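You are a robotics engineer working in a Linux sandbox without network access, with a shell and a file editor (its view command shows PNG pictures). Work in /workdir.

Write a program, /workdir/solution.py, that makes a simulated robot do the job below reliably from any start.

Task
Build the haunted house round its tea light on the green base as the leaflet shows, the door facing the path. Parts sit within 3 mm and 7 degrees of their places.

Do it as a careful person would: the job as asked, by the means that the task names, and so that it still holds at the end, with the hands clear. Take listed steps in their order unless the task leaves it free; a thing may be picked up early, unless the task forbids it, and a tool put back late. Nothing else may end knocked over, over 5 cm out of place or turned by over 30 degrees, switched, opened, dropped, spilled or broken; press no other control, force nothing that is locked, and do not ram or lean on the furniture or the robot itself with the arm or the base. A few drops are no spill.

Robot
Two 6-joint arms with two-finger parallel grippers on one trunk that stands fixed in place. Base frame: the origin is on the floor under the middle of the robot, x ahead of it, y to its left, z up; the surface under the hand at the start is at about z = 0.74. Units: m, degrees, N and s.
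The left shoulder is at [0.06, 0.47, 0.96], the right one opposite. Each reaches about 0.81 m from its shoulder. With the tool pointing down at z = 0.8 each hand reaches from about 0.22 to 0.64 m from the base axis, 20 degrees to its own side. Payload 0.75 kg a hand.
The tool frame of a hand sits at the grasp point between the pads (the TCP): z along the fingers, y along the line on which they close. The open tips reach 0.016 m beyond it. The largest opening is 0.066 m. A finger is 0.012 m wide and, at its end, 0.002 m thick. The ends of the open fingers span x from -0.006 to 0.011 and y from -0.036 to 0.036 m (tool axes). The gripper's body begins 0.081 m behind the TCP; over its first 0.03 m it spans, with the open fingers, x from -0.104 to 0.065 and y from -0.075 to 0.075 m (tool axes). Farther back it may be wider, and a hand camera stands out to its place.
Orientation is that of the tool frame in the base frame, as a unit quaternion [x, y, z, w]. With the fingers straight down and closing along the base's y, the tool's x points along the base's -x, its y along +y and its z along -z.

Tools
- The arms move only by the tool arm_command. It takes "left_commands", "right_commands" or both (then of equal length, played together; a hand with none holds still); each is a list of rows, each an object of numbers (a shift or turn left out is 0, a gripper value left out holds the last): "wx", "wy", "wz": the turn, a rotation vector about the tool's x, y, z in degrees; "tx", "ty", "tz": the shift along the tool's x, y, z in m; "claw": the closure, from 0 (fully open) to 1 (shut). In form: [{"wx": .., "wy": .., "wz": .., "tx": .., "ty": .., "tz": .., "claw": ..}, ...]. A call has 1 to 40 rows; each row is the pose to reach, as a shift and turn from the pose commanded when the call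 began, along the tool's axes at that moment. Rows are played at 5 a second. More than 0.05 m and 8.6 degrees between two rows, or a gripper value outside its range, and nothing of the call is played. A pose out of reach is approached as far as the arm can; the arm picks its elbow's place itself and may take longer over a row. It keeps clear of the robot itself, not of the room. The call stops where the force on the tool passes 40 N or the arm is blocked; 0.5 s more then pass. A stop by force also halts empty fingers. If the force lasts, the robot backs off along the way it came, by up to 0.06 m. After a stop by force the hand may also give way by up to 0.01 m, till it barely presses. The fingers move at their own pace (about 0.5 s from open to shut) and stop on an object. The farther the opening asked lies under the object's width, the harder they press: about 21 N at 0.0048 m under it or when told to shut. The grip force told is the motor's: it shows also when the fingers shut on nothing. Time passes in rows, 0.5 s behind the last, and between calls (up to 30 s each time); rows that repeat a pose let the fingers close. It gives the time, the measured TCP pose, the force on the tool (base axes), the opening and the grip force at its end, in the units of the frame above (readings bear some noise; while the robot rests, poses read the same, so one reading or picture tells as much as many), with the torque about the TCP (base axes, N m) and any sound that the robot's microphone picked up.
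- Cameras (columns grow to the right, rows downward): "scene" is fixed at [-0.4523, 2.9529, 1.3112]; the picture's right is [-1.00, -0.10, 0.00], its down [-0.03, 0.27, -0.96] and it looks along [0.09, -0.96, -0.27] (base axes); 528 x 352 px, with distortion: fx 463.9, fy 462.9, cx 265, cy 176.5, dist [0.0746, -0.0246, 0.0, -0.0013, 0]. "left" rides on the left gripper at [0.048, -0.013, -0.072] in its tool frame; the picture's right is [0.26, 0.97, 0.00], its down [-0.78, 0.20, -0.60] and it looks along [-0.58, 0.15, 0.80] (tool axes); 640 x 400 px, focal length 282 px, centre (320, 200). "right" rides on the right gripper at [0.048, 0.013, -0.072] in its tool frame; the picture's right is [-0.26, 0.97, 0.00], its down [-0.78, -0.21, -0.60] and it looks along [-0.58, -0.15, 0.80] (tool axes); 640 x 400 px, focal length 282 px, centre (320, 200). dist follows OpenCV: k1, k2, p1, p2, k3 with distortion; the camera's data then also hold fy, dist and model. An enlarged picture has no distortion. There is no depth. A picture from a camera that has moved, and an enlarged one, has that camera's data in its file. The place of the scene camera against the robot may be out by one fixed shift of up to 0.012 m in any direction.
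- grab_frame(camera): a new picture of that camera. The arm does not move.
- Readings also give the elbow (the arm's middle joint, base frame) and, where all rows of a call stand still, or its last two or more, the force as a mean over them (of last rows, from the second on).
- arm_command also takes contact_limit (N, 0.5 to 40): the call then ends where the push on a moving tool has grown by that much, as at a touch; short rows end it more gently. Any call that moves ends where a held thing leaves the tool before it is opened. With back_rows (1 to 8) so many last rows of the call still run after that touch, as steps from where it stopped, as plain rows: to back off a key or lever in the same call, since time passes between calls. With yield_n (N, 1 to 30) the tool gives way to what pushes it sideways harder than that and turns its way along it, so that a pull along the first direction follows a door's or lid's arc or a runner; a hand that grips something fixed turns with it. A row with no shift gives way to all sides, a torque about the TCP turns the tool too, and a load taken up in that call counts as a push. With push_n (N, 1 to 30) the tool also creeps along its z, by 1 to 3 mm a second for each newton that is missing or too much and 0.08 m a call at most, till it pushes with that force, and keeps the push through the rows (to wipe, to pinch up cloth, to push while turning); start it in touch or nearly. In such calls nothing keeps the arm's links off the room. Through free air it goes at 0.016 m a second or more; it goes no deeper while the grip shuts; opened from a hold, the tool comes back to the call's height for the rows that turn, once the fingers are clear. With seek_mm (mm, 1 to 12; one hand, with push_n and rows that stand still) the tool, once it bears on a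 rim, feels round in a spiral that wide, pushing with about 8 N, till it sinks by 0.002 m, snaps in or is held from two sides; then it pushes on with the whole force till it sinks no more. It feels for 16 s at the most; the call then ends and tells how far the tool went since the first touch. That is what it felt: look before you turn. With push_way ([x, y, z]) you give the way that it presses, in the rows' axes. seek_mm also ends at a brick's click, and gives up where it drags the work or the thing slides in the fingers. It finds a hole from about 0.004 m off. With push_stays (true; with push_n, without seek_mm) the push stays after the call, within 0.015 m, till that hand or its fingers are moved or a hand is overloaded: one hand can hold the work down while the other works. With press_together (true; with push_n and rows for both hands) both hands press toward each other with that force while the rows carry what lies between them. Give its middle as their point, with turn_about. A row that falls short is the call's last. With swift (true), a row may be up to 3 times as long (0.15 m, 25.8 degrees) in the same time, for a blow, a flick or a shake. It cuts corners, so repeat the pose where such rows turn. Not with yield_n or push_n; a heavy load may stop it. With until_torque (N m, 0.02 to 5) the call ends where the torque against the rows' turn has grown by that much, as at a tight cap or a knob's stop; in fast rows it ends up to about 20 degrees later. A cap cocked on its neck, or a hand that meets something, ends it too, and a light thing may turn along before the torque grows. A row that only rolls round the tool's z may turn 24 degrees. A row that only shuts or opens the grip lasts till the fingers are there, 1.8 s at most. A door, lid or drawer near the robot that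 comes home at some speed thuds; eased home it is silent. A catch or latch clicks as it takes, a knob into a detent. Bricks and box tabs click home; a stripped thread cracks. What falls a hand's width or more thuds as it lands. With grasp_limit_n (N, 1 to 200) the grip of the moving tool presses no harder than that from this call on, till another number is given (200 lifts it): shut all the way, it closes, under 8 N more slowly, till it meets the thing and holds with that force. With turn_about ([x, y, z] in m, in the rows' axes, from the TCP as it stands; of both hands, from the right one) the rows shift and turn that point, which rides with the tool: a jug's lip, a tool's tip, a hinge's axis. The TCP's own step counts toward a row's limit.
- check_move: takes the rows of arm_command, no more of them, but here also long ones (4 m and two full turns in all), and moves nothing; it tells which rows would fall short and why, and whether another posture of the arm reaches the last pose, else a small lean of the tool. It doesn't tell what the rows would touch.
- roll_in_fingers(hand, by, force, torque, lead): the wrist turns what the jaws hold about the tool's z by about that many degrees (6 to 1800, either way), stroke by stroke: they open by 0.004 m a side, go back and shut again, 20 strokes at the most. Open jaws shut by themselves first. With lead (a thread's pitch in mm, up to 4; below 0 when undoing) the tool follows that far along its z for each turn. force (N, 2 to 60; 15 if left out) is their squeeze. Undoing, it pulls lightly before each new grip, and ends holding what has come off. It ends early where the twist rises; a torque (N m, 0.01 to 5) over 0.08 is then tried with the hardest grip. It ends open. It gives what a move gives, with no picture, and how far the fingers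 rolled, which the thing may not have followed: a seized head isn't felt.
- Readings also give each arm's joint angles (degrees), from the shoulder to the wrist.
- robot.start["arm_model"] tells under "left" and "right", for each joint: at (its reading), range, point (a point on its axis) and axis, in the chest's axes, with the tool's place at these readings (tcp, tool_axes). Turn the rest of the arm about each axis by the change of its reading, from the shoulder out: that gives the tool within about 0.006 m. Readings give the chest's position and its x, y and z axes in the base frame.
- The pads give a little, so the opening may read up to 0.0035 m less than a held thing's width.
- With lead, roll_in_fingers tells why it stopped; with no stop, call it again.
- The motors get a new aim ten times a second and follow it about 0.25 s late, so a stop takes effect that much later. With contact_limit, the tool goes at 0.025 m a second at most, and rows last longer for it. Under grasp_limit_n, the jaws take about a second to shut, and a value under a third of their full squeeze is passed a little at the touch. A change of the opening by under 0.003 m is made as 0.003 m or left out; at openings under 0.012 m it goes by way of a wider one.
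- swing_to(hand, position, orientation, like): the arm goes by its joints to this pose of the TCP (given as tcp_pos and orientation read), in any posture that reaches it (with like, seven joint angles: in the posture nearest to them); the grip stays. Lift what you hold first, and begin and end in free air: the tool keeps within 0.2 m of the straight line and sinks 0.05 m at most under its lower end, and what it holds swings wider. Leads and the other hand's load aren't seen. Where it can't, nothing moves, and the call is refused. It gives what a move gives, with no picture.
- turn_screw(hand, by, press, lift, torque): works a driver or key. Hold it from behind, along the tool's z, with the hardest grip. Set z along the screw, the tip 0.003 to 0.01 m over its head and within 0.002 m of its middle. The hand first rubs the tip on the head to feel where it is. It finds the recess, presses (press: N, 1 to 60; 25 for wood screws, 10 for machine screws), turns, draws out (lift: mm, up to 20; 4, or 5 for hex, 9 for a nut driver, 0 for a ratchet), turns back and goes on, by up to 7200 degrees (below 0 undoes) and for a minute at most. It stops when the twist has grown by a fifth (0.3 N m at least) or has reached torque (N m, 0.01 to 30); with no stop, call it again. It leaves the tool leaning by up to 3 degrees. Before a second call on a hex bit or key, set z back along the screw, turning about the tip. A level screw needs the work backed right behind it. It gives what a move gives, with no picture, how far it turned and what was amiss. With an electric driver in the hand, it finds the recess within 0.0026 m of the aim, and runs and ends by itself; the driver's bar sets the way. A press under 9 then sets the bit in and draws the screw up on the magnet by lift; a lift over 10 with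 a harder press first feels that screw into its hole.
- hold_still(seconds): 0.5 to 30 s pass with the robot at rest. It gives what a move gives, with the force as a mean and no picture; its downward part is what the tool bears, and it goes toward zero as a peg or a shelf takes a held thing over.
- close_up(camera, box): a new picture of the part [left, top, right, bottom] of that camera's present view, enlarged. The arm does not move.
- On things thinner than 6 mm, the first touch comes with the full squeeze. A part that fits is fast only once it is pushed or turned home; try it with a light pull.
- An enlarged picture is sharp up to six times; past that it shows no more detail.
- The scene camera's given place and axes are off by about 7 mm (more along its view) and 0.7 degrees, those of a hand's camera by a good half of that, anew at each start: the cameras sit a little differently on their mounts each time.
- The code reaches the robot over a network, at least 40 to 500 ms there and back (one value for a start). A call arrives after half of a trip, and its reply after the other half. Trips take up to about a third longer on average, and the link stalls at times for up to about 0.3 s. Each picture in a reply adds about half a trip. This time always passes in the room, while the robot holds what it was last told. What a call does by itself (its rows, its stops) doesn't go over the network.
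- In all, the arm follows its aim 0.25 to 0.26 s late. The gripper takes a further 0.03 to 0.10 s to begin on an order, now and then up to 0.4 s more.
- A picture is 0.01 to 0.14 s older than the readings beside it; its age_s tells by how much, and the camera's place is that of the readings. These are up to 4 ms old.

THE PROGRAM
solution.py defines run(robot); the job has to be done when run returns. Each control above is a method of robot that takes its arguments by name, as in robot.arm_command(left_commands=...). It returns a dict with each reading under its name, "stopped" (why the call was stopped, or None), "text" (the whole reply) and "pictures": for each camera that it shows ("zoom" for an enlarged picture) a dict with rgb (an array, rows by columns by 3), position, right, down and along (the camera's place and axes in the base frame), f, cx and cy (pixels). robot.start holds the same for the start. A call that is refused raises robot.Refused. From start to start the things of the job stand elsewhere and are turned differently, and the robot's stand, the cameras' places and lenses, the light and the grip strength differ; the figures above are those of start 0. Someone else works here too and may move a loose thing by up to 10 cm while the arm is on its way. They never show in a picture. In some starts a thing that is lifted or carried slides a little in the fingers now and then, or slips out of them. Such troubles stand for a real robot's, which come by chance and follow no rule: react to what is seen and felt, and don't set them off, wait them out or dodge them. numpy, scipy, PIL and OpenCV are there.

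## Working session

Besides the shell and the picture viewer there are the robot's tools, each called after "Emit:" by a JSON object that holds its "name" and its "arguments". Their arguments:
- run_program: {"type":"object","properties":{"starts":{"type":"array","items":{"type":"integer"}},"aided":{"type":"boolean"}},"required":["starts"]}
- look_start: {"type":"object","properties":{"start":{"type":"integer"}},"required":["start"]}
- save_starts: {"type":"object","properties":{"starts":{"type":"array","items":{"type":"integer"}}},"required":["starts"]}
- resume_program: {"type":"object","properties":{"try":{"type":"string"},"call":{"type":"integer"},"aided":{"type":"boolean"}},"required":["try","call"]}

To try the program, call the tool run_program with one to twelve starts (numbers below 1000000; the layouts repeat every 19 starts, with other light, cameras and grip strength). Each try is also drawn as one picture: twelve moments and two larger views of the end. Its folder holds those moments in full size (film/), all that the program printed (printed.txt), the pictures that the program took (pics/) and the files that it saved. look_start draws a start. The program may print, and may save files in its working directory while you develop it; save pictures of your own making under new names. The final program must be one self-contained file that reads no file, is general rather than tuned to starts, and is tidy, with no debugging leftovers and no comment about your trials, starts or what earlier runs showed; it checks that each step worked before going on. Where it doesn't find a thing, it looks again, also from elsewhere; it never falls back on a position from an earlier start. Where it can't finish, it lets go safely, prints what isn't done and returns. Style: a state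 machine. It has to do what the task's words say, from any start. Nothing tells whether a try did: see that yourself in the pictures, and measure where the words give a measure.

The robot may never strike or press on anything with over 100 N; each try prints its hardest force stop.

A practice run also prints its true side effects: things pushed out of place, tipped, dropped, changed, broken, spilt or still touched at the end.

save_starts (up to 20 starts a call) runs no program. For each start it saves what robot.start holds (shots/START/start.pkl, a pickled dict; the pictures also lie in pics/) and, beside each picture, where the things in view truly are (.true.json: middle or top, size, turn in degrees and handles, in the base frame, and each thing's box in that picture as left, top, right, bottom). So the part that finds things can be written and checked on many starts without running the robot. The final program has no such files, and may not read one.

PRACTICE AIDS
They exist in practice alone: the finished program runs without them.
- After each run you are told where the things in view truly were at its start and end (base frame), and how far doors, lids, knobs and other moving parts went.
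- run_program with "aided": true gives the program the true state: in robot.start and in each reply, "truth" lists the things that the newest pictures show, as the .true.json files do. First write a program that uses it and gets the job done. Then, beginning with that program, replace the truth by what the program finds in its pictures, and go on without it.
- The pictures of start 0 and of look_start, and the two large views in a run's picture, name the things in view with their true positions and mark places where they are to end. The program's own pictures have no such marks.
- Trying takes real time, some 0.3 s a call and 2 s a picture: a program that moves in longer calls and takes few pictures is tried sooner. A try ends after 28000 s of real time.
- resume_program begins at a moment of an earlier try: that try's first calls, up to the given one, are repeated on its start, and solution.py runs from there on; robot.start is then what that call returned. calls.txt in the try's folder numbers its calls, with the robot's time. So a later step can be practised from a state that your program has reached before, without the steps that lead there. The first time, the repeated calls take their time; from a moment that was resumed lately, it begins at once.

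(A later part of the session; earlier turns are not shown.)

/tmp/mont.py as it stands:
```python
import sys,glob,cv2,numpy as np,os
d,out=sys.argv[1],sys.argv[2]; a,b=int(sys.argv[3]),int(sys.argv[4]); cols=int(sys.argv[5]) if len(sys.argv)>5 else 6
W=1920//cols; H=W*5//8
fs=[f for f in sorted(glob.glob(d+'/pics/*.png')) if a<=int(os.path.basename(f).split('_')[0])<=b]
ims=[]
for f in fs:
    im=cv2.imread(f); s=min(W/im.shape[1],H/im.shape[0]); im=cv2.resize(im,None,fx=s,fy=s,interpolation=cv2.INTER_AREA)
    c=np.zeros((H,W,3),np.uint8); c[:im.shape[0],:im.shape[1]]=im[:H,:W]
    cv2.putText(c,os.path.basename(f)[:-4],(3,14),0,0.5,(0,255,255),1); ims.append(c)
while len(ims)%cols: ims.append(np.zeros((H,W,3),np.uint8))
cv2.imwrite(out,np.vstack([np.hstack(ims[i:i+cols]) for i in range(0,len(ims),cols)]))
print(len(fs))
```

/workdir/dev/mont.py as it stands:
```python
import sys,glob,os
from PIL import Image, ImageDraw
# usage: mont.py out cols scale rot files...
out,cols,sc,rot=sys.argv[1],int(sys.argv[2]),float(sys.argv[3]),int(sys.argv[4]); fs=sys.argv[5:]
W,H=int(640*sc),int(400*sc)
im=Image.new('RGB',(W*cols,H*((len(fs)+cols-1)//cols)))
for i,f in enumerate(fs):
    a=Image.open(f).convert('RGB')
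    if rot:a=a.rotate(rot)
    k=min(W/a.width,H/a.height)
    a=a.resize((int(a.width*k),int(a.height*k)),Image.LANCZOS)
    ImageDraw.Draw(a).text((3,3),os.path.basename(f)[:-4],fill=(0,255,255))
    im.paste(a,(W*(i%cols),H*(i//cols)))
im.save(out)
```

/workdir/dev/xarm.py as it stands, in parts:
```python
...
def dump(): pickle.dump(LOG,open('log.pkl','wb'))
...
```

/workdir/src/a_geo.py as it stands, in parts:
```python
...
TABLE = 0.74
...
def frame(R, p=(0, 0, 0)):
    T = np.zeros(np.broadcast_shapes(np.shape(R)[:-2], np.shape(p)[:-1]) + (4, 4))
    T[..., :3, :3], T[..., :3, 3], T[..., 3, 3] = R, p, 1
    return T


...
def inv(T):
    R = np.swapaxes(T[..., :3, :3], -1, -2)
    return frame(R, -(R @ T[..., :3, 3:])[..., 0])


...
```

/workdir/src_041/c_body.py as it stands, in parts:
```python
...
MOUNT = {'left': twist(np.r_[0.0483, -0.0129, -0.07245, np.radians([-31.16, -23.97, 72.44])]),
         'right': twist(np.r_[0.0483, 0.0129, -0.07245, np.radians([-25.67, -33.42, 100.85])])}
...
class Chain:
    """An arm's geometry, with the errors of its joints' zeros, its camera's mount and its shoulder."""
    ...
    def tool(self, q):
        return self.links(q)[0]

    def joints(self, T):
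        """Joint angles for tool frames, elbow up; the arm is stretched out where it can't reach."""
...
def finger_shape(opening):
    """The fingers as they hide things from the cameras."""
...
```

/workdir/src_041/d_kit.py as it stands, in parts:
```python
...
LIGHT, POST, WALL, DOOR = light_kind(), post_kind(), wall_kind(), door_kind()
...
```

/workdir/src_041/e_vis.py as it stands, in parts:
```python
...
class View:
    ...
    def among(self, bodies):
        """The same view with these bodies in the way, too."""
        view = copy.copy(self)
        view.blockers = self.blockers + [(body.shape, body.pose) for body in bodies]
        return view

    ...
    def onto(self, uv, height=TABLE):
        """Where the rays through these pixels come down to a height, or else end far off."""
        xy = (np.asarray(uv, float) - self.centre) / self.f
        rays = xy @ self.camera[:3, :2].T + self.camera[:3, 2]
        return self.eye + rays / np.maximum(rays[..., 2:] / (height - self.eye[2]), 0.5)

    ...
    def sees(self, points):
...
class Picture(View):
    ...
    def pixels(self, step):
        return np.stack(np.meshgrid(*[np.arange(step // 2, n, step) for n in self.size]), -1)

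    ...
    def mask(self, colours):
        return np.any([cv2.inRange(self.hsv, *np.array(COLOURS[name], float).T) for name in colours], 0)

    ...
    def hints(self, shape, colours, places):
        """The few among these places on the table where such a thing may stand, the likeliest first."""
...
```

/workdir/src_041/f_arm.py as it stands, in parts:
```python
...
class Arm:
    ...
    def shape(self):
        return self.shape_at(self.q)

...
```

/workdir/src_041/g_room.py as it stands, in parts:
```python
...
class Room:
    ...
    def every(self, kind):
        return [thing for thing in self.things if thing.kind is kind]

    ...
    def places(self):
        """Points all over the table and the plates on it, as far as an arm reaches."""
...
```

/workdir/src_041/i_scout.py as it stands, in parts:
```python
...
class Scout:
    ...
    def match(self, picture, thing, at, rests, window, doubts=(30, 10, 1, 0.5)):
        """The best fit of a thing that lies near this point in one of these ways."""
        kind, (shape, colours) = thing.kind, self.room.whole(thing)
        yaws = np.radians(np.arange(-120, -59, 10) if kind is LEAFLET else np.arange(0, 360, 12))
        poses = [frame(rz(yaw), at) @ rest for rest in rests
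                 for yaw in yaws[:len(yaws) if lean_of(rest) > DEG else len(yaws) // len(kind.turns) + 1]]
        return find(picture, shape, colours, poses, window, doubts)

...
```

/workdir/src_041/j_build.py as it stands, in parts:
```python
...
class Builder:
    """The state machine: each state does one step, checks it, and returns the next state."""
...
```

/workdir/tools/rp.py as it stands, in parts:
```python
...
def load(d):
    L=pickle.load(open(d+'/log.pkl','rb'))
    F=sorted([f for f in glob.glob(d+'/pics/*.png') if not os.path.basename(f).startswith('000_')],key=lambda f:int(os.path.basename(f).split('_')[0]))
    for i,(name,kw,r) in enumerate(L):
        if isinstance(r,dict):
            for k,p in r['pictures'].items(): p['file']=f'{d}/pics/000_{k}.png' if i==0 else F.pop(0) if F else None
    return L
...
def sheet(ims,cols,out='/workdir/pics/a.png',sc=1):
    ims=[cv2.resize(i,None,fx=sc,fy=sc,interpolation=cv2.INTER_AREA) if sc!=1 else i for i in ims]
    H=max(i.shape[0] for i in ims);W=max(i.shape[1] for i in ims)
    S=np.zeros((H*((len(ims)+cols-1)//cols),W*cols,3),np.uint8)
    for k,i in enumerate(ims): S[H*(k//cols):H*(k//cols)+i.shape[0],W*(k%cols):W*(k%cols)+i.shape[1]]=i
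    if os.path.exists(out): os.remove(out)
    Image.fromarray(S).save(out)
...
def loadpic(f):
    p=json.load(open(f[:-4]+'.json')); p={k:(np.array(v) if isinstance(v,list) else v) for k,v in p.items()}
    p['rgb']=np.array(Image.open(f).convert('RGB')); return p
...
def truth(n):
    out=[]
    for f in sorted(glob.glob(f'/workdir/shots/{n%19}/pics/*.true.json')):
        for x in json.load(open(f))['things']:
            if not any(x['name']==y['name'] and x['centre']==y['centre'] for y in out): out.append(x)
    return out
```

View /workdir/pics/m199.png

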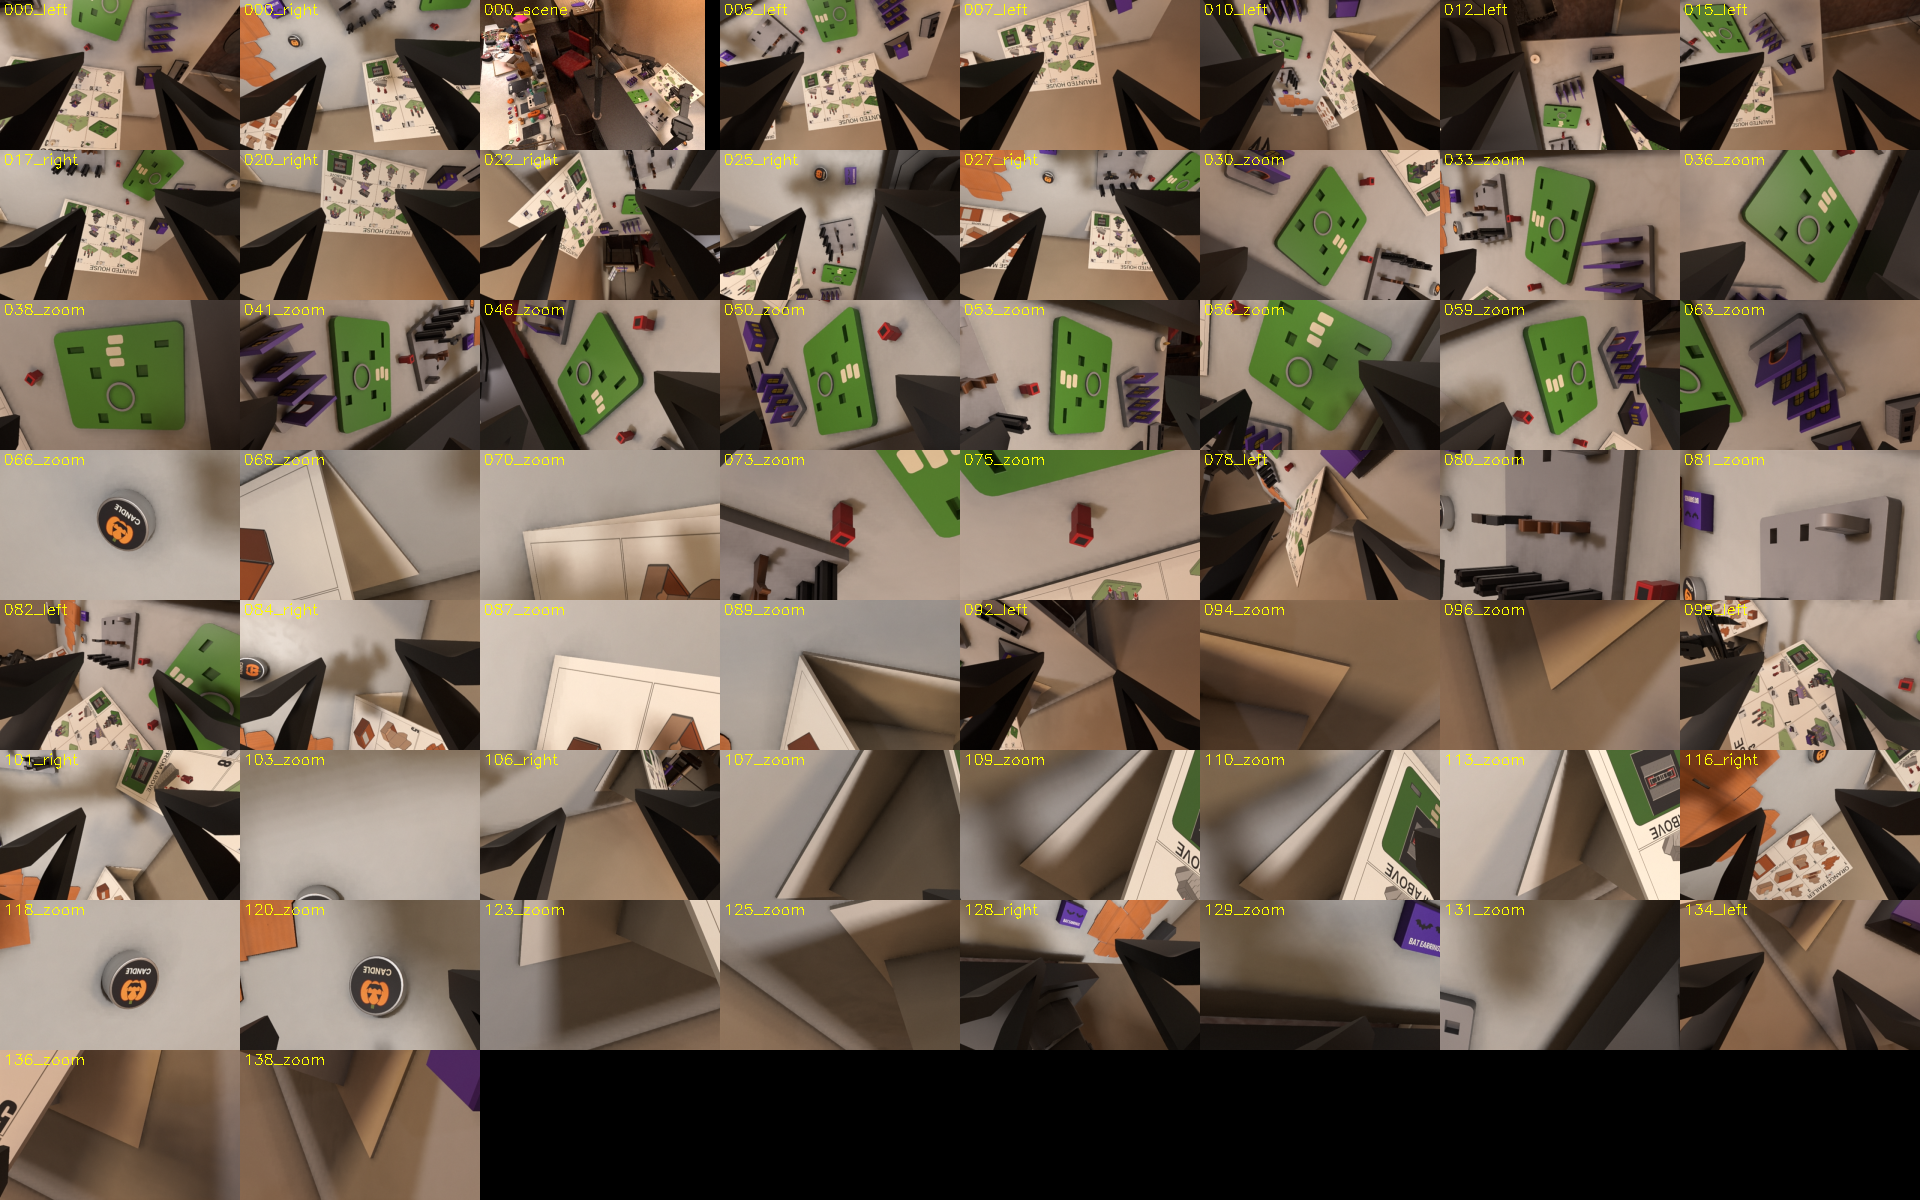

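```bash
cd /workdir; cat src/g_room.py; grep -n "LIGHT" src/d_kit.py; ls shots | tr '\n' ' '; cat tools/rp.py
```

```text
from f_arm import *
#---
# ---------------------------------------------------------------- the room

Body = collections.namedtuple('Body', 'shape pose berth')


class Thing:
    """A thing at a place on its parent: a holder, a part of the house, an arm, or else the room."""

    def __init__(self, kind, place=None, parent=None):
        self.kind, self.shape, self.place, self.parent = kind, kind.shape, place, parent
        self.berth = {LEAFLET: 8 * MM, DECK: 4 * MM}.get(kind, 0)
        self.lost = place is None
        self.seat = None

    @property
    def pose(self):
        return self.parent.pose @ self.place if self.parent else self.place

    @property
    def corners(self):
        return apply(self.pose, self.shape.corners)

    @property
    def root(self):
        """The thing at the bottom of its stack."""
        return self.parent.root if isinstance(self.parent, Thing) else self

    @property
    def upright(self):
        return lean_of(self.pose) < 12 * DEG

    def under(self, other):
        """Whether this is the other thing or bears it."""
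        return other is self or isinstance(other.parent, Thing) and self.under(other.parent)

    def put(self, pose, parent=None):
        self.parent, self.seat, self.lost = parent, None, False
        self.correct(pose)

    def correct(self, pose):
        self.place = inv(self.parent.pose) @ pose if self.parent else pose

    def settle(self, seat):
        self.place, self.parent, self.seat, self.lost = seat.spot, seat.support, seat, False
        return self

    def lose(self):
        self.put(self.pose)
        self.lost = True

    def points(self, most=40):
        balls = self.kind.balls
        return apply(self.pose, balls[np.linspace(0, len(balls) - 1, most).astype(int), :3])


class Seat:
    """Where a part is to go: a spot on a support, or on the table if that is None."""

    def __init__(self, kind, support, spot, entry=0.0):
        self.kind, self.support, self.spot, self.entry = kind, support, spot, entry

    @property
    def pose(self):
        return self.support.pose @ self.spot if self.support else self.spot


class Room:
    """What is known of the things, the arms and the table."""

    CELL = 5 * MM
    AXES = np.arange(0.15, 0.85, CELL), np.arange(-0.62, 0.62, CELL)

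    def __init__(self, arms):
        self.arms = arms
        kinds = BASE, LEAFLET, WALL_RACK, POST_RACK, STOREY, ROOF, LIGHT, CHIMNEY, CHIMNEY
        self.things = [Thing(kind) for kind in kinds]
        self.base, self.leaflet, self.deck = *self.things[:2], Thing(DECK, np.eye(4))
        self.slots = [Seat(kind, rack, place, 10 * MM)
                      for rack in self.things for kind, place in RACKED.get(rack.kind, [])]
        self.things += [Thing(slot.kind).settle(slot) for slot in self.slots]
        self.steps = [[Seat(kind, self.every(support)[0], place, kind.entry) for kind, support, place in step]
                      for step in STEPS]
        self.cells = level(grid(*self.AXES), TABLE)
        self.bare = np.zeros([len(axis) for axis in self.AXES], bool)
        self.clutter = np.full(self.bare.shape, 0.025)          # how high unknown things may stand

    def every(self, kind):
        return [thing for thing in self.things if thing.kind is kind]

    def empty(self, seats):
        return [seat for seat in seats if all(thing.seat is not seat for thing in self.things)]

    def steps_left(self):
        return [self.empty(step) for step in self.steps if self.empty(step)]

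    def spare(self, kind):
        """The things of this kind that aren't yet part of the house."""
        return [thing for thing in self.every(kind) if not any(thing.seat in step for step in self.steps)]

    def parts_for(self, seats):
        return list(dict.fromkeys(thing for seat in seats for thing in self.spare(seat.kind)))

    @contextlib.contextmanager
    def supposing(self):
        """Whatever is done to the things within is forgotten afterwards."""
        states = [dict(vars(thing)) for thing in self.things]
        yield
        for thing, state in zip(self.things, states):
            vars(thing).update(state)

    def other(self, arm):
        return self.arms[arm is self.arms[0]]

    def holder(self):
        return next((arm for arm in self.arms if arm.load), None)

    def solids(self, without=()):
        return [thing for thing in self.things + [self.deck] if not thing.root.lost and thing not in without]

    def stack(self, bottom, without=()):
        """A thing and all that it bears, but for the stacks of these others."""
        return [thing for thing in self.things if bottom.under(thing) and not thing.lost or thing is bottom
                if not any(other is not bottom and bottom.under(other) and other.under(thing) for other in without)]

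    def whole(self, bottom, without=()):
        """The shape and the colours of such a stack."""
        shape, stack = Shape(), self.stack(bottom, without)
        for thing in stack:
            local = np.eye(4)
            step = thing
            while step is not bottom:
                local, step = step.place @ local, step.parent
            shape.join(thing.shape, local)
        return shape, sorted({colour for thing in stack for colour in thing.kind.colours})

    def gaps(self, points, radii, bodies, table=True, enough=0.055):
        """The least gap, up to `enough`, between each set of balls and these bodies, or the table
        with what may be on it."""
        gap, squares = np.full(points.shape[:-1], enough), np.einsum('...k,...k', points, points)
        if table:
            gap = np.minimum(gap, points[..., 2] - TABLE - (radii > 0.01) * self.read(self.clutter, points) - radii)
        for body in bodies:
            shape, pose, reach = body.shape, body.pose, radii + body.berth
            middle = apply(pose, shape.middle)
            near = squares - points @ (2 * middle) < (shape.radius + reach + enough) ** 2 - middle @ middle
            if near.any():
                reach = np.broadcast_to(reach, near.shape)[near]
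                outside = shape.clearance(apply(inv(pose), points[near]), reach + enough)
                gap[near] = np.minimum(gap[near], outside - reach)
        return gap.min(-1)

    def clearance(self, arm, postures):
        """How clear the arm is of all else; it keeps high and near while things are unknown."""
        points, radii = arm.chain.body(postures, arm.balls())
        gap = self.gaps(points, radii, self.solids([arm.load]) + [self.other(arm)])
        if any(thing.lost for thing in self.things):
            gap = np.minimum(gap, (points[..., 2] - radii).min(-1) - TABLE - 0.09)
        if self.leaflet.lost:
            gap = np.minimum(gap, 0.6 - (points[..., 0] + radii).max(-1))
        return gap

    def places(self):
        """Points all over the table and the plates on it, as far as an arm reaches."""
        xy = self.cells[:, :2]
        reached = cdist(xy, [at[:2] for at in SHOULDER.values()]).min(1) < 0.78
        places = self.cells[reached & ((xy > WORKTOP[0] - 0.02) & (xy < WORKTOP[1])).all(1)]
        for plate in self.solids():
            if plate.kind in PLATES:
                places[plate.shape.clearance(apply(inv(plate.pose), places + 5 * MM * UP)) < 0, 2] += 14 * MM
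        return places

    def chart(self, pictures):
        """Notes where these pictures show the table bare, or a known thing on it."""
        for picture in pictures:
            seen = picture.among([self.leaflet] * (not self.leaflet.lost)).sees(self.cells)
            self.bare.ravel()[seen] |= picture.shows(['table'], picture.project(self.cells[seen]))
        self.bare |= self.distances(self.solids([self.leaflet, self.deck])) < 0.02
        self.clutter = np.where(self.leeway([]) < 0.025, 0.025, 0.002)

    def distances(self, things):
        """A map of how far the cells of the table are from these things."""
        covered = np.zeros(self.bare.shape, np.uint8)
        for thing in things:
            cv2.fillConvexPoly(covered, cv2.convexHull(self.cell_of(thing.corners)[:, ::-1]), 1)
        return cv2.distanceTransform(1 - covered, cv2.DIST_L2, 5) * self.CELL

    def leeway(self, things):
        """The same, but also from all that isn't bare table."""
        bare = cv2.morphologyEx(self.bare.astype(np.uint8), cv2.MORPH_CLOSE, np.ones((5, 5)))
        bare[[0, -1]] = bare[:, [0, -1]] = 0
        return np.minimum(cv2.distanceTransform(bare, cv2.DIST_L2, 5) * self.CELL, self.distances(things))

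    def cell_of(self, points):
        cells = (points[..., :2] - [axis[0] for axis in self.AXES]) / self.CELL
        return np.clip(cells.round(), 0, np.subtract(self.bare.shape, 1)).astype(np.int32)

    def read(self, chart, points):
        cells = self.cell_of(points)
        return chart[cells[..., 0], cells[..., 1]]
215:LIGHT, POST, WALL, DOOR = light_kind(), post_kind(), wall_kind(), door_kind()
225:STEPS = [[(LIGHT, BASE, spot(0, 20, 14))],
0 1 10 11 12 13 14 15 16 17 18 2 3 4 5 6 7 8 9 """offline helpers: recorded runs, overlays"""
import sys,pickle,glob,json,os,cv2,re
sys.path.insert(0,'/workdir/src')
import numpy as np
from PIL import Image
np.set_printoptions(precision=2,suppress=True,linewidth=200)
def rundir(n): return glob.glob(f'/workdir/runs/{n:03d}_*')[0] if isinstance(n,int) else n
def runs(k): return sorted(glob.glob(f'/workdir/runs/{k:03d}_*'),key=lambda d:int(d.split('start')[1]))
def load(d):
    L=pickle.load(open(d+'/log.pkl','rb'))
    F=sorted([f for f in glob.glob(d+'/pics/*.png') if not os.path.basename(f).startswith('000_')],key=lambda f:int(os.path.basename(f).split('_')[0]))
    for i,(name,kw,r) in enumerate(L):
        if isinstance(r,dict):
            for k,p in r['pictures'].items(): p['file']=f'{d}/pics/000_{k}.png' if i==0 else F.pop(0) if F else None
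    return L
def withrgb(r):
    r=dict(r); r['pictures']={k:dict(p,rgb=np.array(Image.open(p['file']).convert('RGB'))) for k,p in r['pictures'].items()}; return r
class End(BaseException): pass
class Replay:
    class Refused(Exception): pass
    def __init__(s,d,until=10**9): s.L=load(d); s.start=withrgb(s.L[0][2]); s.i=0; s.until=until
    def __getattr__(s,name):
        def call(**kw):
            s.i+=1
            if s.i>=len(s.L) or s.i>s.until: raise End('end')
            n,k,r=s.L[s.i]
            if n!=name: raise End(f'diverged at {s.i}: {n} vs {name}')
            if isinstance(r,str): raise s.Refused(r)
            return withrgb(r)
        return call
def pictures(d,M,cal=None):
    """all pictures of a run as M.Picture"""
    R=Replay(d); cal=cal or M.Calibration(); arms={s:M.Arm(R,s,cal) for s in M.SIDES}; out=[]
    for i,(n,kw,r) in enumerate(R.L):
        if not i or isinstance(r,str): continue
        if n in('grab_frame','close_up'):
            a=arms[kw['camera']]; a.opening=a.width
            class One:
                def grab_frame(s,camera): return {'pictures':{camera:list(withrgb(r)['pictures'].values())[0]}}
            a.robot=One(); p=a.picture(); p.call=i; p.zoom=n=='close_up'; out.append(p)
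        else:
            for s,a in arms.items():
                if s+'_tcp_pos' in r: a.note(r)
    return out
def sheet(ims,cols,out='/workdir/pics/a.png',sc=1):
    ims=[cv2.resize(i,None,fx=sc,fy=sc,interpolation=cv2.INTER_AREA) if sc!=1 else i for i in ims]
    H=max(i.shape[0] for i in ims);W=max(i.shape[1] for i in ims)
    S=np.zeros((H*((len(ims)+cols-1)//cols),W*cols,3),np.uint8)
    for k,i in enumerate(ims): S[H*(k//cols):H*(k//cols)+i.shape[0],W*(k%cols):W*(k%cols)+i.shape[1]]=i
    if os.path.exists(out): os.remove(out)
    Image.fromarray(S).save(out)
def overlay(P,items,text='',spacing=3,im=None):
    from a_geo import apply
    im=(P.rgb if im is None else im).copy(); cols=[(255,0,255),(0,255,255),(255,255,0),(255,80,0),(0,120,255)]
    for i,(sh,T) in enumerate(items):
        pts,n,o=P.edge_points(sh,T,spacing)
        for u,v in P.project(apply(T,pts)): im[int(round(v)),int(round(u))]=cols[i%5]
    im=np.ascontiguousarray(im[::-1,::-1]); cv2.putText(im,text,(4,16),0,0.55,(0,255,0),2); return im
def loadpic(f):
    p=json.load(open(f[:-4]+'.json')); p={k:(np.array(v) if isinstance(v,list) else v) for k,v in p.items()}
    p['rgb']=np.array(Image.open(f).convert('RGB')); return p
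def pictures0(d,M,cal=None):
    """from the picture files alone (open fingers)"""
    n=int(d.split('start')[1]); st=pickle.load(open(f'/workdir/shots/{n}/start.pkl','rb'))
    class R: start=st
    cal=cal or M.Calibration(); arms={s:M.Arm(R,s,cal) for s in M.SIDES}; out=[]; side='left'
    for f in sorted(glob.glob(d+'/pics/*.png')):
        i,k=os.path.basename(f)[:-4].split('_')
        if i=='000': continue
        if k!='zoom': side=k
        p=loadpic(f); u,_,vt=np.linalg.svd(np.c_[p['right'],p['down'],p['along']])
        q=M.Chain(side).joints(M.frame(u@vt,p['position']-arms[side].skew)@M.inv(M.MOUNT[side]))
        P=M.Picture(p,side,q,cal.chains[side].tool(q),cal.chains[side].mount,M.finger_shape(0.066),arms[side].white); arms[side].white=P.white; P.call=int(i); P.zoom=k=='zoom'; out.append(P)
    return out
def pics19(n,M):
    cal=M.Calibration(); e,B=pickle.load(open('/workdir/tools/cal19.pkl','rb'))[n]; cal.adopt(e,B,None)
    return pictures0(f'/workdir/runs/019_start{n}',M,cal),cal
def truth(n):
    out=[]
    for f in sorted(glob.glob(f'/workdir/shots/{n%19}/pics/*.true.json')):
        for x in json.load(open(f))['things']:
            if not any(x['name']==y['name'] and x['centre']==y['centre'] for y in out): out.append(x)
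    return out
```

View /workdir/runs/041_start199/pics/012_left.png

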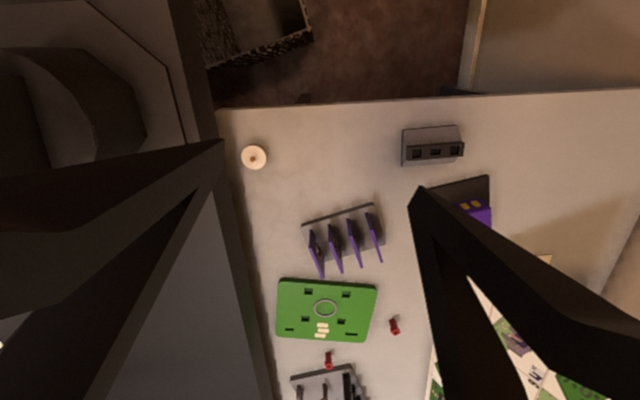

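```bash
cd /workdir; awk '{print}' runs/041_start194/calls.txt | tail -150 | awk '{printf "%s:%s:%s ", $1,$2,substr($4,1,3)}'; ls runs/041_start194/pics/*.png | xargs -n1 basename | sort -n | tail -40 | tr '\n' ' '
```

```text
500:939.8:arm 501:941.0:arm 502:943.2:arm 503:944.4:arm 504:944.7:gra 505:945.1:clo 506:950.2:arm 507:953.7:arm 508:954.0:clo 509:955.5:arm 510:957.1:arm 511:958.9:arm 512:959.9:arm 513:961.3:arm 514:962.3:arm 515:964.3:arm 516:965.3:arm 517:967.5:arm 518:969.2:arm 519:971.9:arm 520:972.2:clo 521:977.2:arm 522:977.5:clo 523:981.3:arm 524:983.9:arm 525:984.2:clo 526:985.9:arm 527:987.5:arm 528:989.3:arm 529:990.3:arm 530:991.7:arm 531:992.7:arm 532:994.7:arm 533:995.6:arm 534:997.8:arm 535:999.6:arm 536:1002.4:arm 537:1002.6:clo 538:1006.9:arm 539:1007.2:clo 540:1012.4:arm 541:1015.0:arm 542:1015.3:clo 543:1016.8:arm 544:1018.6:arm 545:1020.4:arm 546:1021.8:arm 547:1022.8:arm 548:1024.8:arm 549:1025.8:arm 550:1027.9:arm 551:1029.1:arm 552:1031.8:arm 553:1032.1:clo 554:1036.0:arm 555:1036.3:clo 556:1043.5:arm 557:1046.9:arm 558:1047.2:clo 559:1048.5:arm 560:1050.1:arm 561:1051.9:arm 562:1053.3:arm 563:1054.3:arm 564:1056.1:arm 565:1057.0:arm 566:1059.2:arm 567:1060.5:arm 568:1063.6:arm 569:1063.9:clo 570:1067.0:arm 571:1067.2:clo 572:1075.5:arm 573:1078.3:arm 574:1078.5:clo 575:1080.1:arm 576:1081.7:arm 577:1083.5:arm 578:1084.9:arm 579:1086.1:arm 580:1087.1:arm 581:1088.1:arm 582:1089.2:arm 583:1092.4:arm 584:1101.2:arm 585:1104.6:arm 586:1105.8:arm 587:1110.8:arm 588:1111.0:gra 589:1111.5:clo 590:1115.6:arm 591:1116.6:arm 592:1117.6:arm 593:1118.8:arm 594:1120.0:arm 595:1122.2:arm 596:1123.2:swi 597:1126.2:arm 598:1129.0:arm 599:1130.2:arm 600:1133.2:arm 601:1142.0:arm 602:1145.6:arm 603:1145.9:gra 604:1146.3:clo 605:1151.8:arm 606:1153.2:arm 607:1154.2:arm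 608:1155.3:arm 609:1156.3:arm 610:1157.3:arm 611:1158.3:arm 612:1159.3:arm 613:1160.2:arm 614:1161.2:arm 615:1162.4:arm 616:1163.6:arm 617:1166.0:arm 618:1167.2:arm 619:1167.4:gra 620:1167.9:clo 621:1169.5:clo 622:1170.0:clo 623:1177.0:arm 624:1177.3:clo 625:1178.7:arm 626:1180.3:arm 627:1182.9:arm 628:1184.2:arm 629:1185.4:arm 630:1186.6:arm 631:1187.8:arm 632:1189.2:arm 633:1190.8:arm 634:1191.8:swi 635:1193.8:arm 636:1195.0:arm 637:1197.2:arm 638:1198.2:arm 639:1200.2:arm 640:1200.5:clo 641:1203.2:arm 642:1206.2:arm 643:1206.5:clo 644:1209.0:clo 645:1210.8:clo 646:1216.9:arm 647:1217.1:clo 648:1226.5:arm 649:1230.3:arm 486_zoom.png 488_zoom.png 490_zoom.png 493_zoom.png 503_left.png 504_zoom.png 518_left.png 519_zoom.png 521_zoom.png 535_left.png 536_zoom.png 549_left.png 550_zoom.png 553_zoom.png 566_zoom.png 568_zoom.png 571_zoom.png 583_zoom.png 585_zoom.png 588_zoom.png 600_zoom.png 602_zoom.png 605_zoom.png 616_zoom.png 618_zoom.png 622_zoom.png 636_right.png 637_zoom.png 653_left.png 654_zoom.png 669_left.png 670_zoom.png 671_zoom.png 672_zoom.png 674_zoom.png 691_zoom.png 694_zoom.png 695_zoom.png 696_zoom.png 698_zoom.png 
```

```bash
cd /workdir/tools; export OMP_NUM_THREADS=1; cat > t199.py <<'E'
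from rp import *
import j_build as M
from j_build import *
d='/workdir/runs/041_start199'
class R: start=pickle.load(open('/workdir/shots/9/start.pkl','rb')); Refused=KeyError
b=Builder(R); room=b.room; cal=b.calibration; arms={a.side:a for a in room.arms}; out=[]
for f in sorted(glob.glob(d+'/pics/*.png')):
    i,k=os.path.basename(f)[:-4].split('_')
    if i=='000' or k=='zoom': continue
    side=k
    p=loadpic(f); u,_,vt=np.linalg.svd(np.c_[p['right'],p['down'],p['along']])
    q=M.Chain(side).joints(M.frame(u@vt,p['position']-arms[side].skew)@M.inv(M.MOUNT[side]))
    P=M.Picture(p,side,q,cal.chains[side].tool(q),cal.chains[side].mount,M.finger_shape(0.066),arms[side].white); arms[side].white=P.white; P.call=int(i); out.append(P)
pickle.dump(out,open('/tmp/p199.pkl','wb'))
print(LIGHT.colours)
light=room.every(LIGHT)[0]
for P in out[:10]:
    V=P.among([room.deck]); H=V.hints(LIGHT.shape,LIGHT.colours,room.places())
    print(P.call,P.white,[(h[:2].round(3), round(b.scout.match(V,light,h,LIGHT.rests,0.5*LIGHT.shape.radius).worth,1)) for h in H])
P=out[3]; print(P.onto(np.array([254,157]),TABLE+0.015),P.hsv[150:165:3,245:265:4].reshape(-1,3).T, P.rgb[152,250],P.rgb[170,290])
sheet([np.dstack([P.mask(LIGHT.colours)]*3).astype(np.uint8)*255, np.dstack([P.among([room.deck]).sees(P.onto(P.pixels(1)).reshape(-1,3)).reshape(400,640)]*3).astype(np.uint8)*P.rgb],2)
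E
python t199.py; sed -n '/def light_kind/,/^def /p' ../src/d_kit.py;  python - <<'E'
from rp import *
for n in range(19):
    print(n,[ (np.round(x['centre'],3)) for x in truth(n) if 'tea' in x['name']])
E
```

```text
def light_kind():
    shape = Shape()
    shape.loft(*[level(circle(r), z) for r, z in ((17.5, 0), (18.5, 1), (18.5, 16), (17.5, 17))], marked=False)
    flame = ((2.3, 17), (4.3, 22.3), (3.7, 27.9), (0.6, 36))
    shape.loft(*[level(circle(r, n=12), z) for r, z in flame], marked=False)
    pinches = [pinch(37, z=15.5, turn=a, most=60) for a in range(0, 180, 30)]
    pinches += [pinch(37, z=10, turn=a, cost=0.5) for a in (0, 90)]
    return Kind('tea light', shape, ['cream', 'orange'], 12, pinches, 4)


def post_kind():
0 [array([0.34, 0.03, 0.76])]
1 [array([0.36, 0.42, 0.76])]
2 [array([0.26, 0.41, 0.76])]
3 [array([0.37, 0.43, 0.76])]
4 [array([0.34, 0.14, 0.76])]
5 [array([0.67, 0.31, 0.76])]
6 [array([0.29, 0.23, 0.76])]
7 [array([0.31, 0.45, 0.76])]
8 [array([0.35, 0.38, 0.76])]
9 []
10 [array([0.39, 0.4 , 0.76])]
11 [array([0.45, 0.4 , 0.76])]
12 []
13 [array([0.35, 0.53, 0.76])]
14 [array([0.28, 0.37, 0.76])]
15 [array([0.36, 0.41, 0.76])]
16 [array([0.38, 0.49, 0.76])]
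17 [array([ 0.36, -0.04,  0.76])]
18 [array([0.23, 0.39, 0.76])]Traceback (most recent call last):
  File "/workdir/tools/t199.py", line 12, in <module>
    q=M.Chain(side).joints(M.frame(u@vt,p['position']-arms[side].skew)@M.inv(M.MOUNT[side]))
                                                      ^^^^^^^^^^^^^^^
AttributeError: 'Arm' object has no attribute 'skew'. Did you mean: 'skews'?
```

```bash
cd /workdir; python /tmp/mont.py runs/041_start194 pics/m194.png 518 700 6
```

```text
34
```

View /workdir/pics/m194.png

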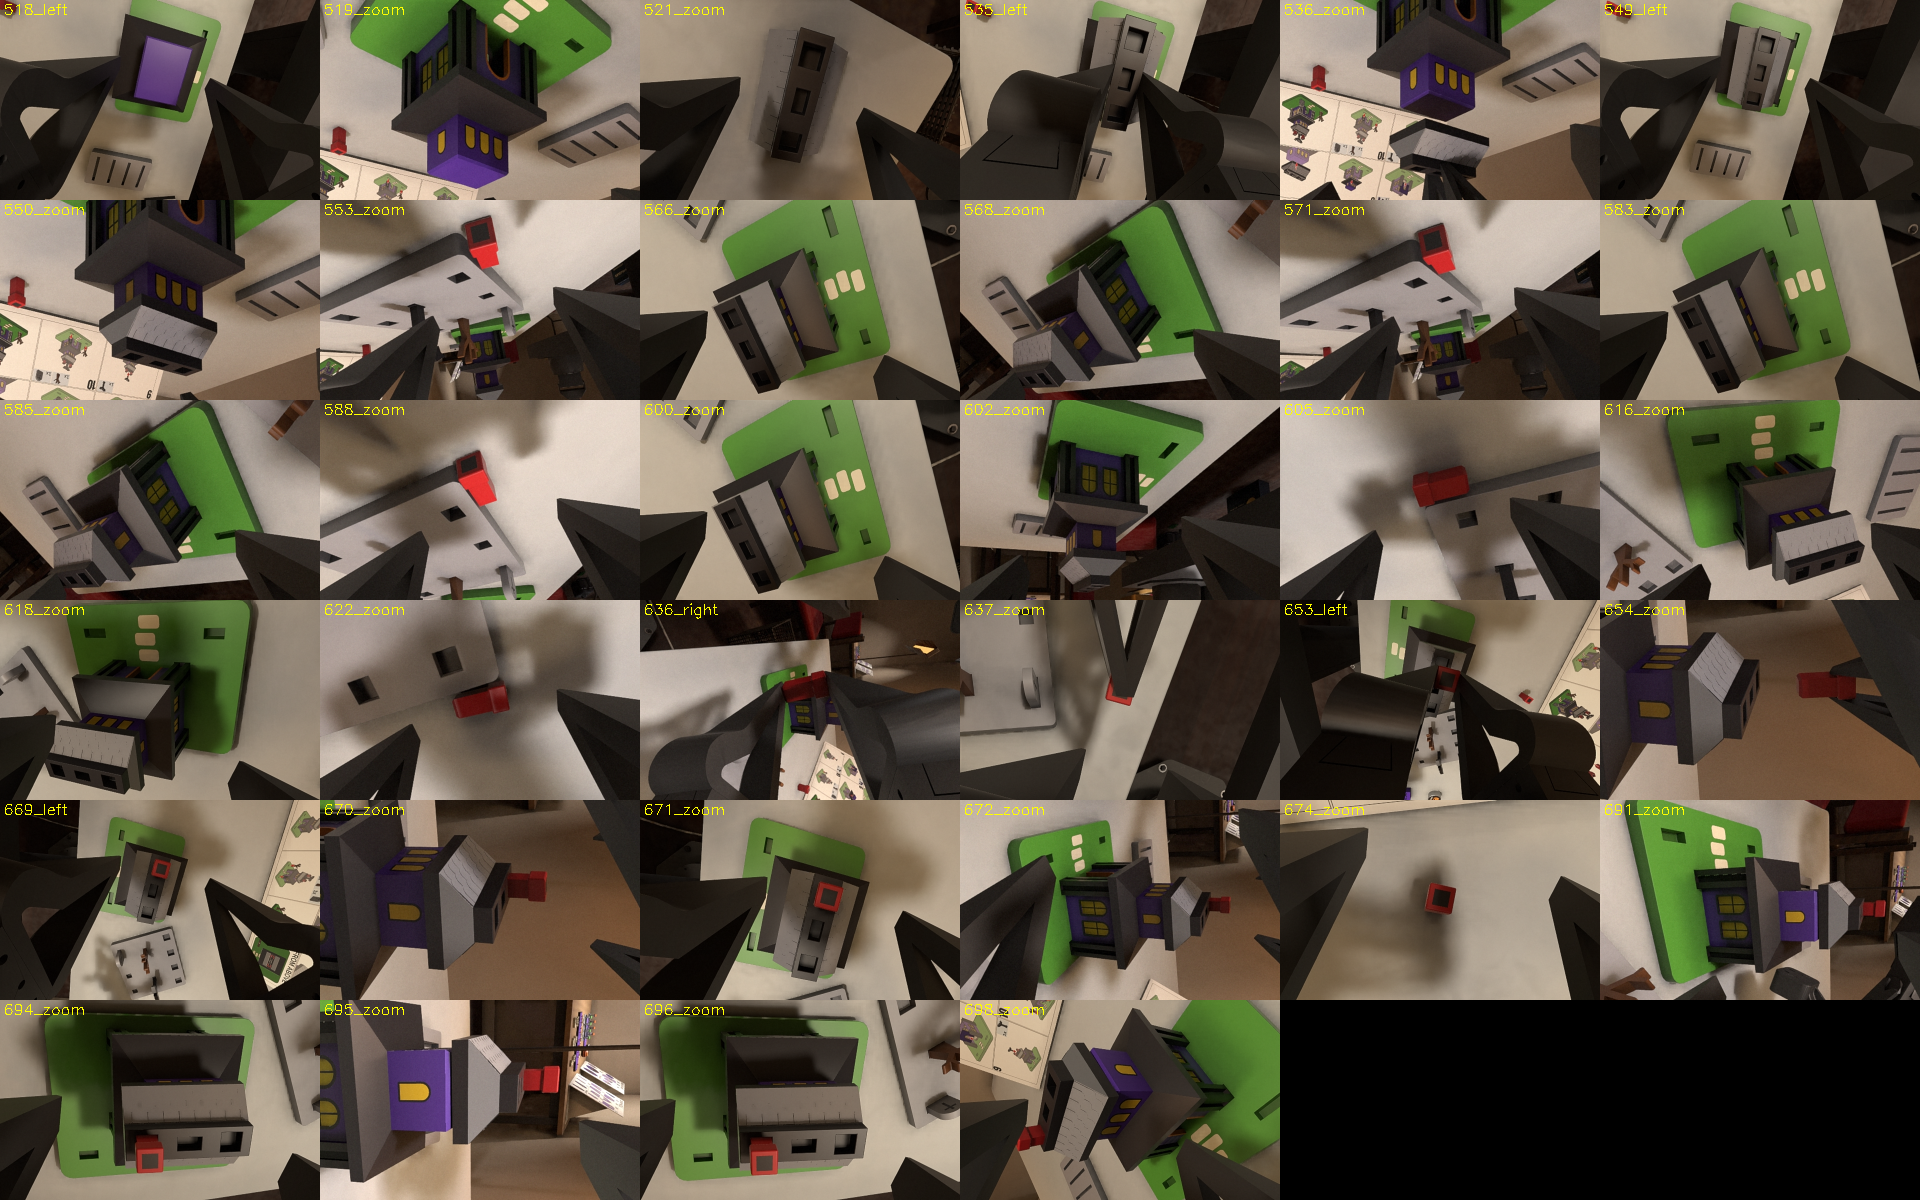

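View /workdir/pics/a.png

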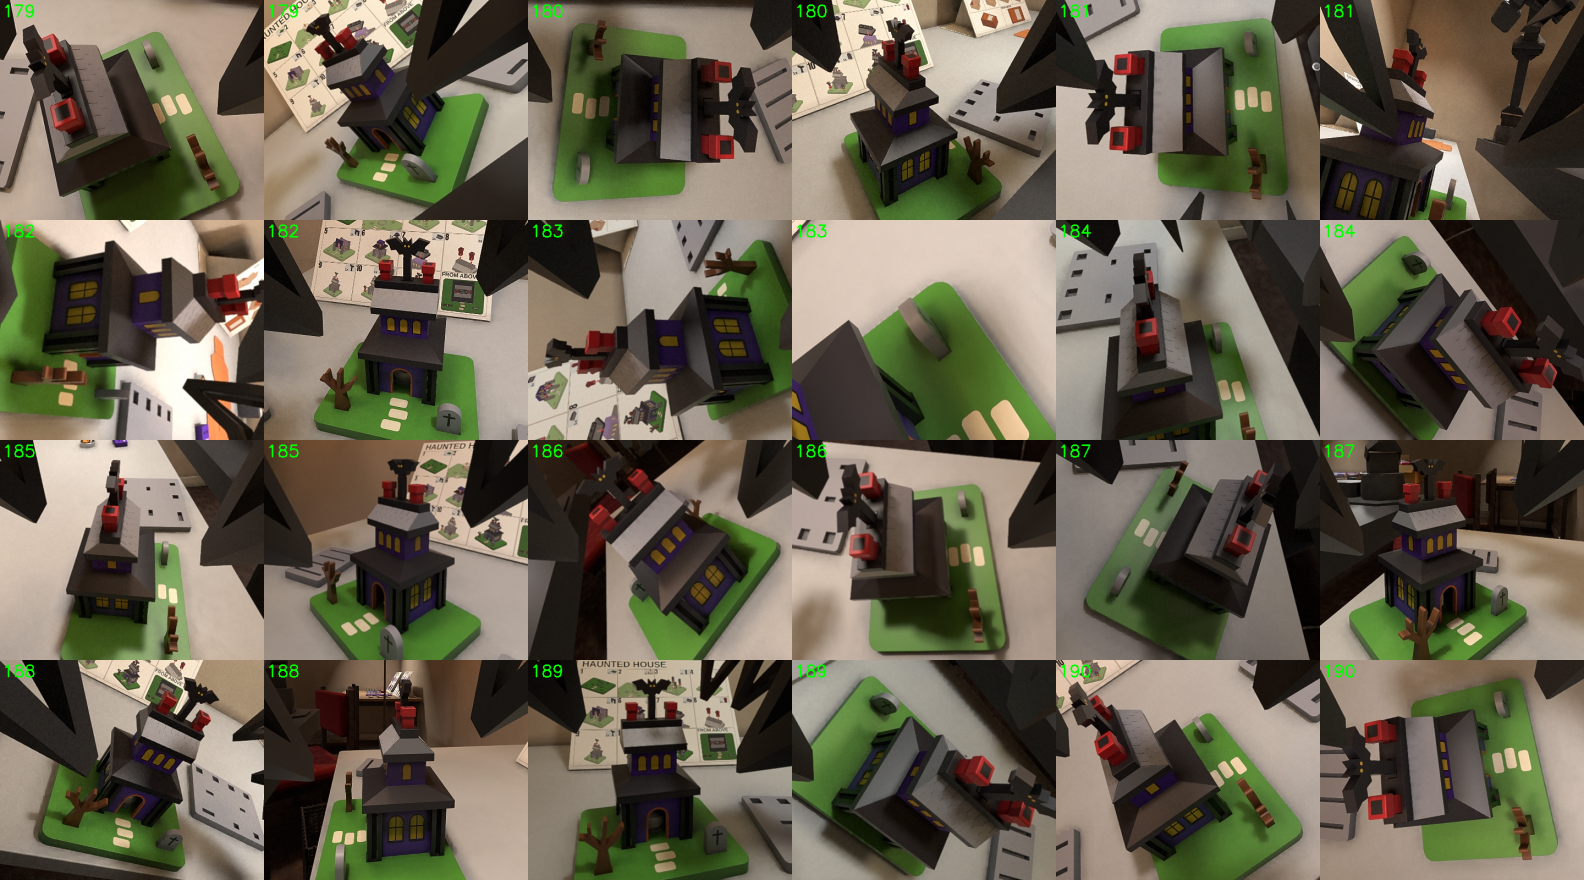

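```bash
cd /workdir/tools; export OMP_NUM_THREADS=1; sed -i "s/p\['position'\]-arms\[side\].skew/p['position']/" t199.py; python t199.py
```

```text
['cream', 'orange']
5 [187.34 167.44 153.03] [(array([ 0.73, -0.18]), np.float64(0.6)), (array([ 0.77, -0.24]), np.float64(-0.7)), (array([ 0.65, -0.15]), np.float64(-0.1))]
7 [200.58 180.54 163.39] [(array([0.69, 0.18]), np.float64(0.3)), (array([ 0.61, -0.05]), np.float64(-0.7)), (array([0.55, 0.14]), np.float64(-0.6))]
10 [186.62 165.   146.56] [(array([ 0.45, -0.45]), np.float64(-0.0)), (array([ 0.69, -0.35]), np.float64(0.7)), (array([0.7 , 0.04]), np.float64(-0.8))]
12 [177.8  151.   132.65] [(array([0.23, 0.37]), np.float64(2.0)), (array([ 0.33, -0.01]), np.float64(0.3)), (array([ 0.24, -0.22]), np.float64(-0.2))]
15 [161.4  139.47 122.43] [(array([0.62, 0.48]), np.float64(-1.6)), (array([0.62, 0.17]), np.float64(-0.0)), (array([0.56, 0.14]), np.float64(0.1))]
17 [191.05 178.1  166.05] [(array([ 0.69, -0.07]), np.float64(-0.3)), (array([0.23, 0.37]), np.float64(2.7)), (array([0.29, 0.  ]), np.float64(0.9))]
20 [192.16 171.8  153.24] [(array([ 0.68, -0.15]), np.float64(-0.1)), (array([ 0.62, -0.12]), np.float64(-0.5)), (array([ 0.6 , -0.01]), np.float64(0.2))]
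22 [196.63 180.51 166.12] [(array([0.7 , 0.34]), np.float64(0.1)), (array([0.59, 0.18]), np.float64(-0.2)), (array([0.72, 0.21]), np.float64(-0.2))]
25 [192.51 178.09 165.67] [(array([ 0.39, -0.49]), np.float64(0.8)), (array([ 0.22, -0.4 ]), np.float64(-0.7)), (array([ 0.32, -0.01]), np.float64(0.2))]
27 [195.28 181.74 169.81] [(array([ 0.34, -0.1 ]), np.float64(-0.8)), (array([ 0.36, -0.41]), np.float64(-1.4)), (array([ 0.38, -0.49]), np.float64(2.1))]
[0.22 0.37 0.76] [[34.51 33.96 34.29 34.93 35.87 33.89 33.61 32.99 34.57 35.84 34.07 32.94 31.22 33.3  35.7  35.27 31.6  30.95 33.34 36.61 34.73 33.16 33.28 37.15 38.13]
 [ 0.15  0.17  0.17  0.16  0.15  0.15  0.16  0.18  0.17  0.14  0.15  0.18  0.3   0.17  0.13  0.14  0.24  0.5   0.15  0.12  0.12  0.16  0.19  0.11  0.1 ]
 [ 1.29  1.33  1.31  1.35  1.25  1.33  1.31  1.25  1.29  1.38  1.32  1.24  1.02  1.22  1.37  1.31  1.16  0.87  1.23  1.36  1.28  1.28  1.24  1.34  1.38]] [221 173 137] [182 151 129]
```

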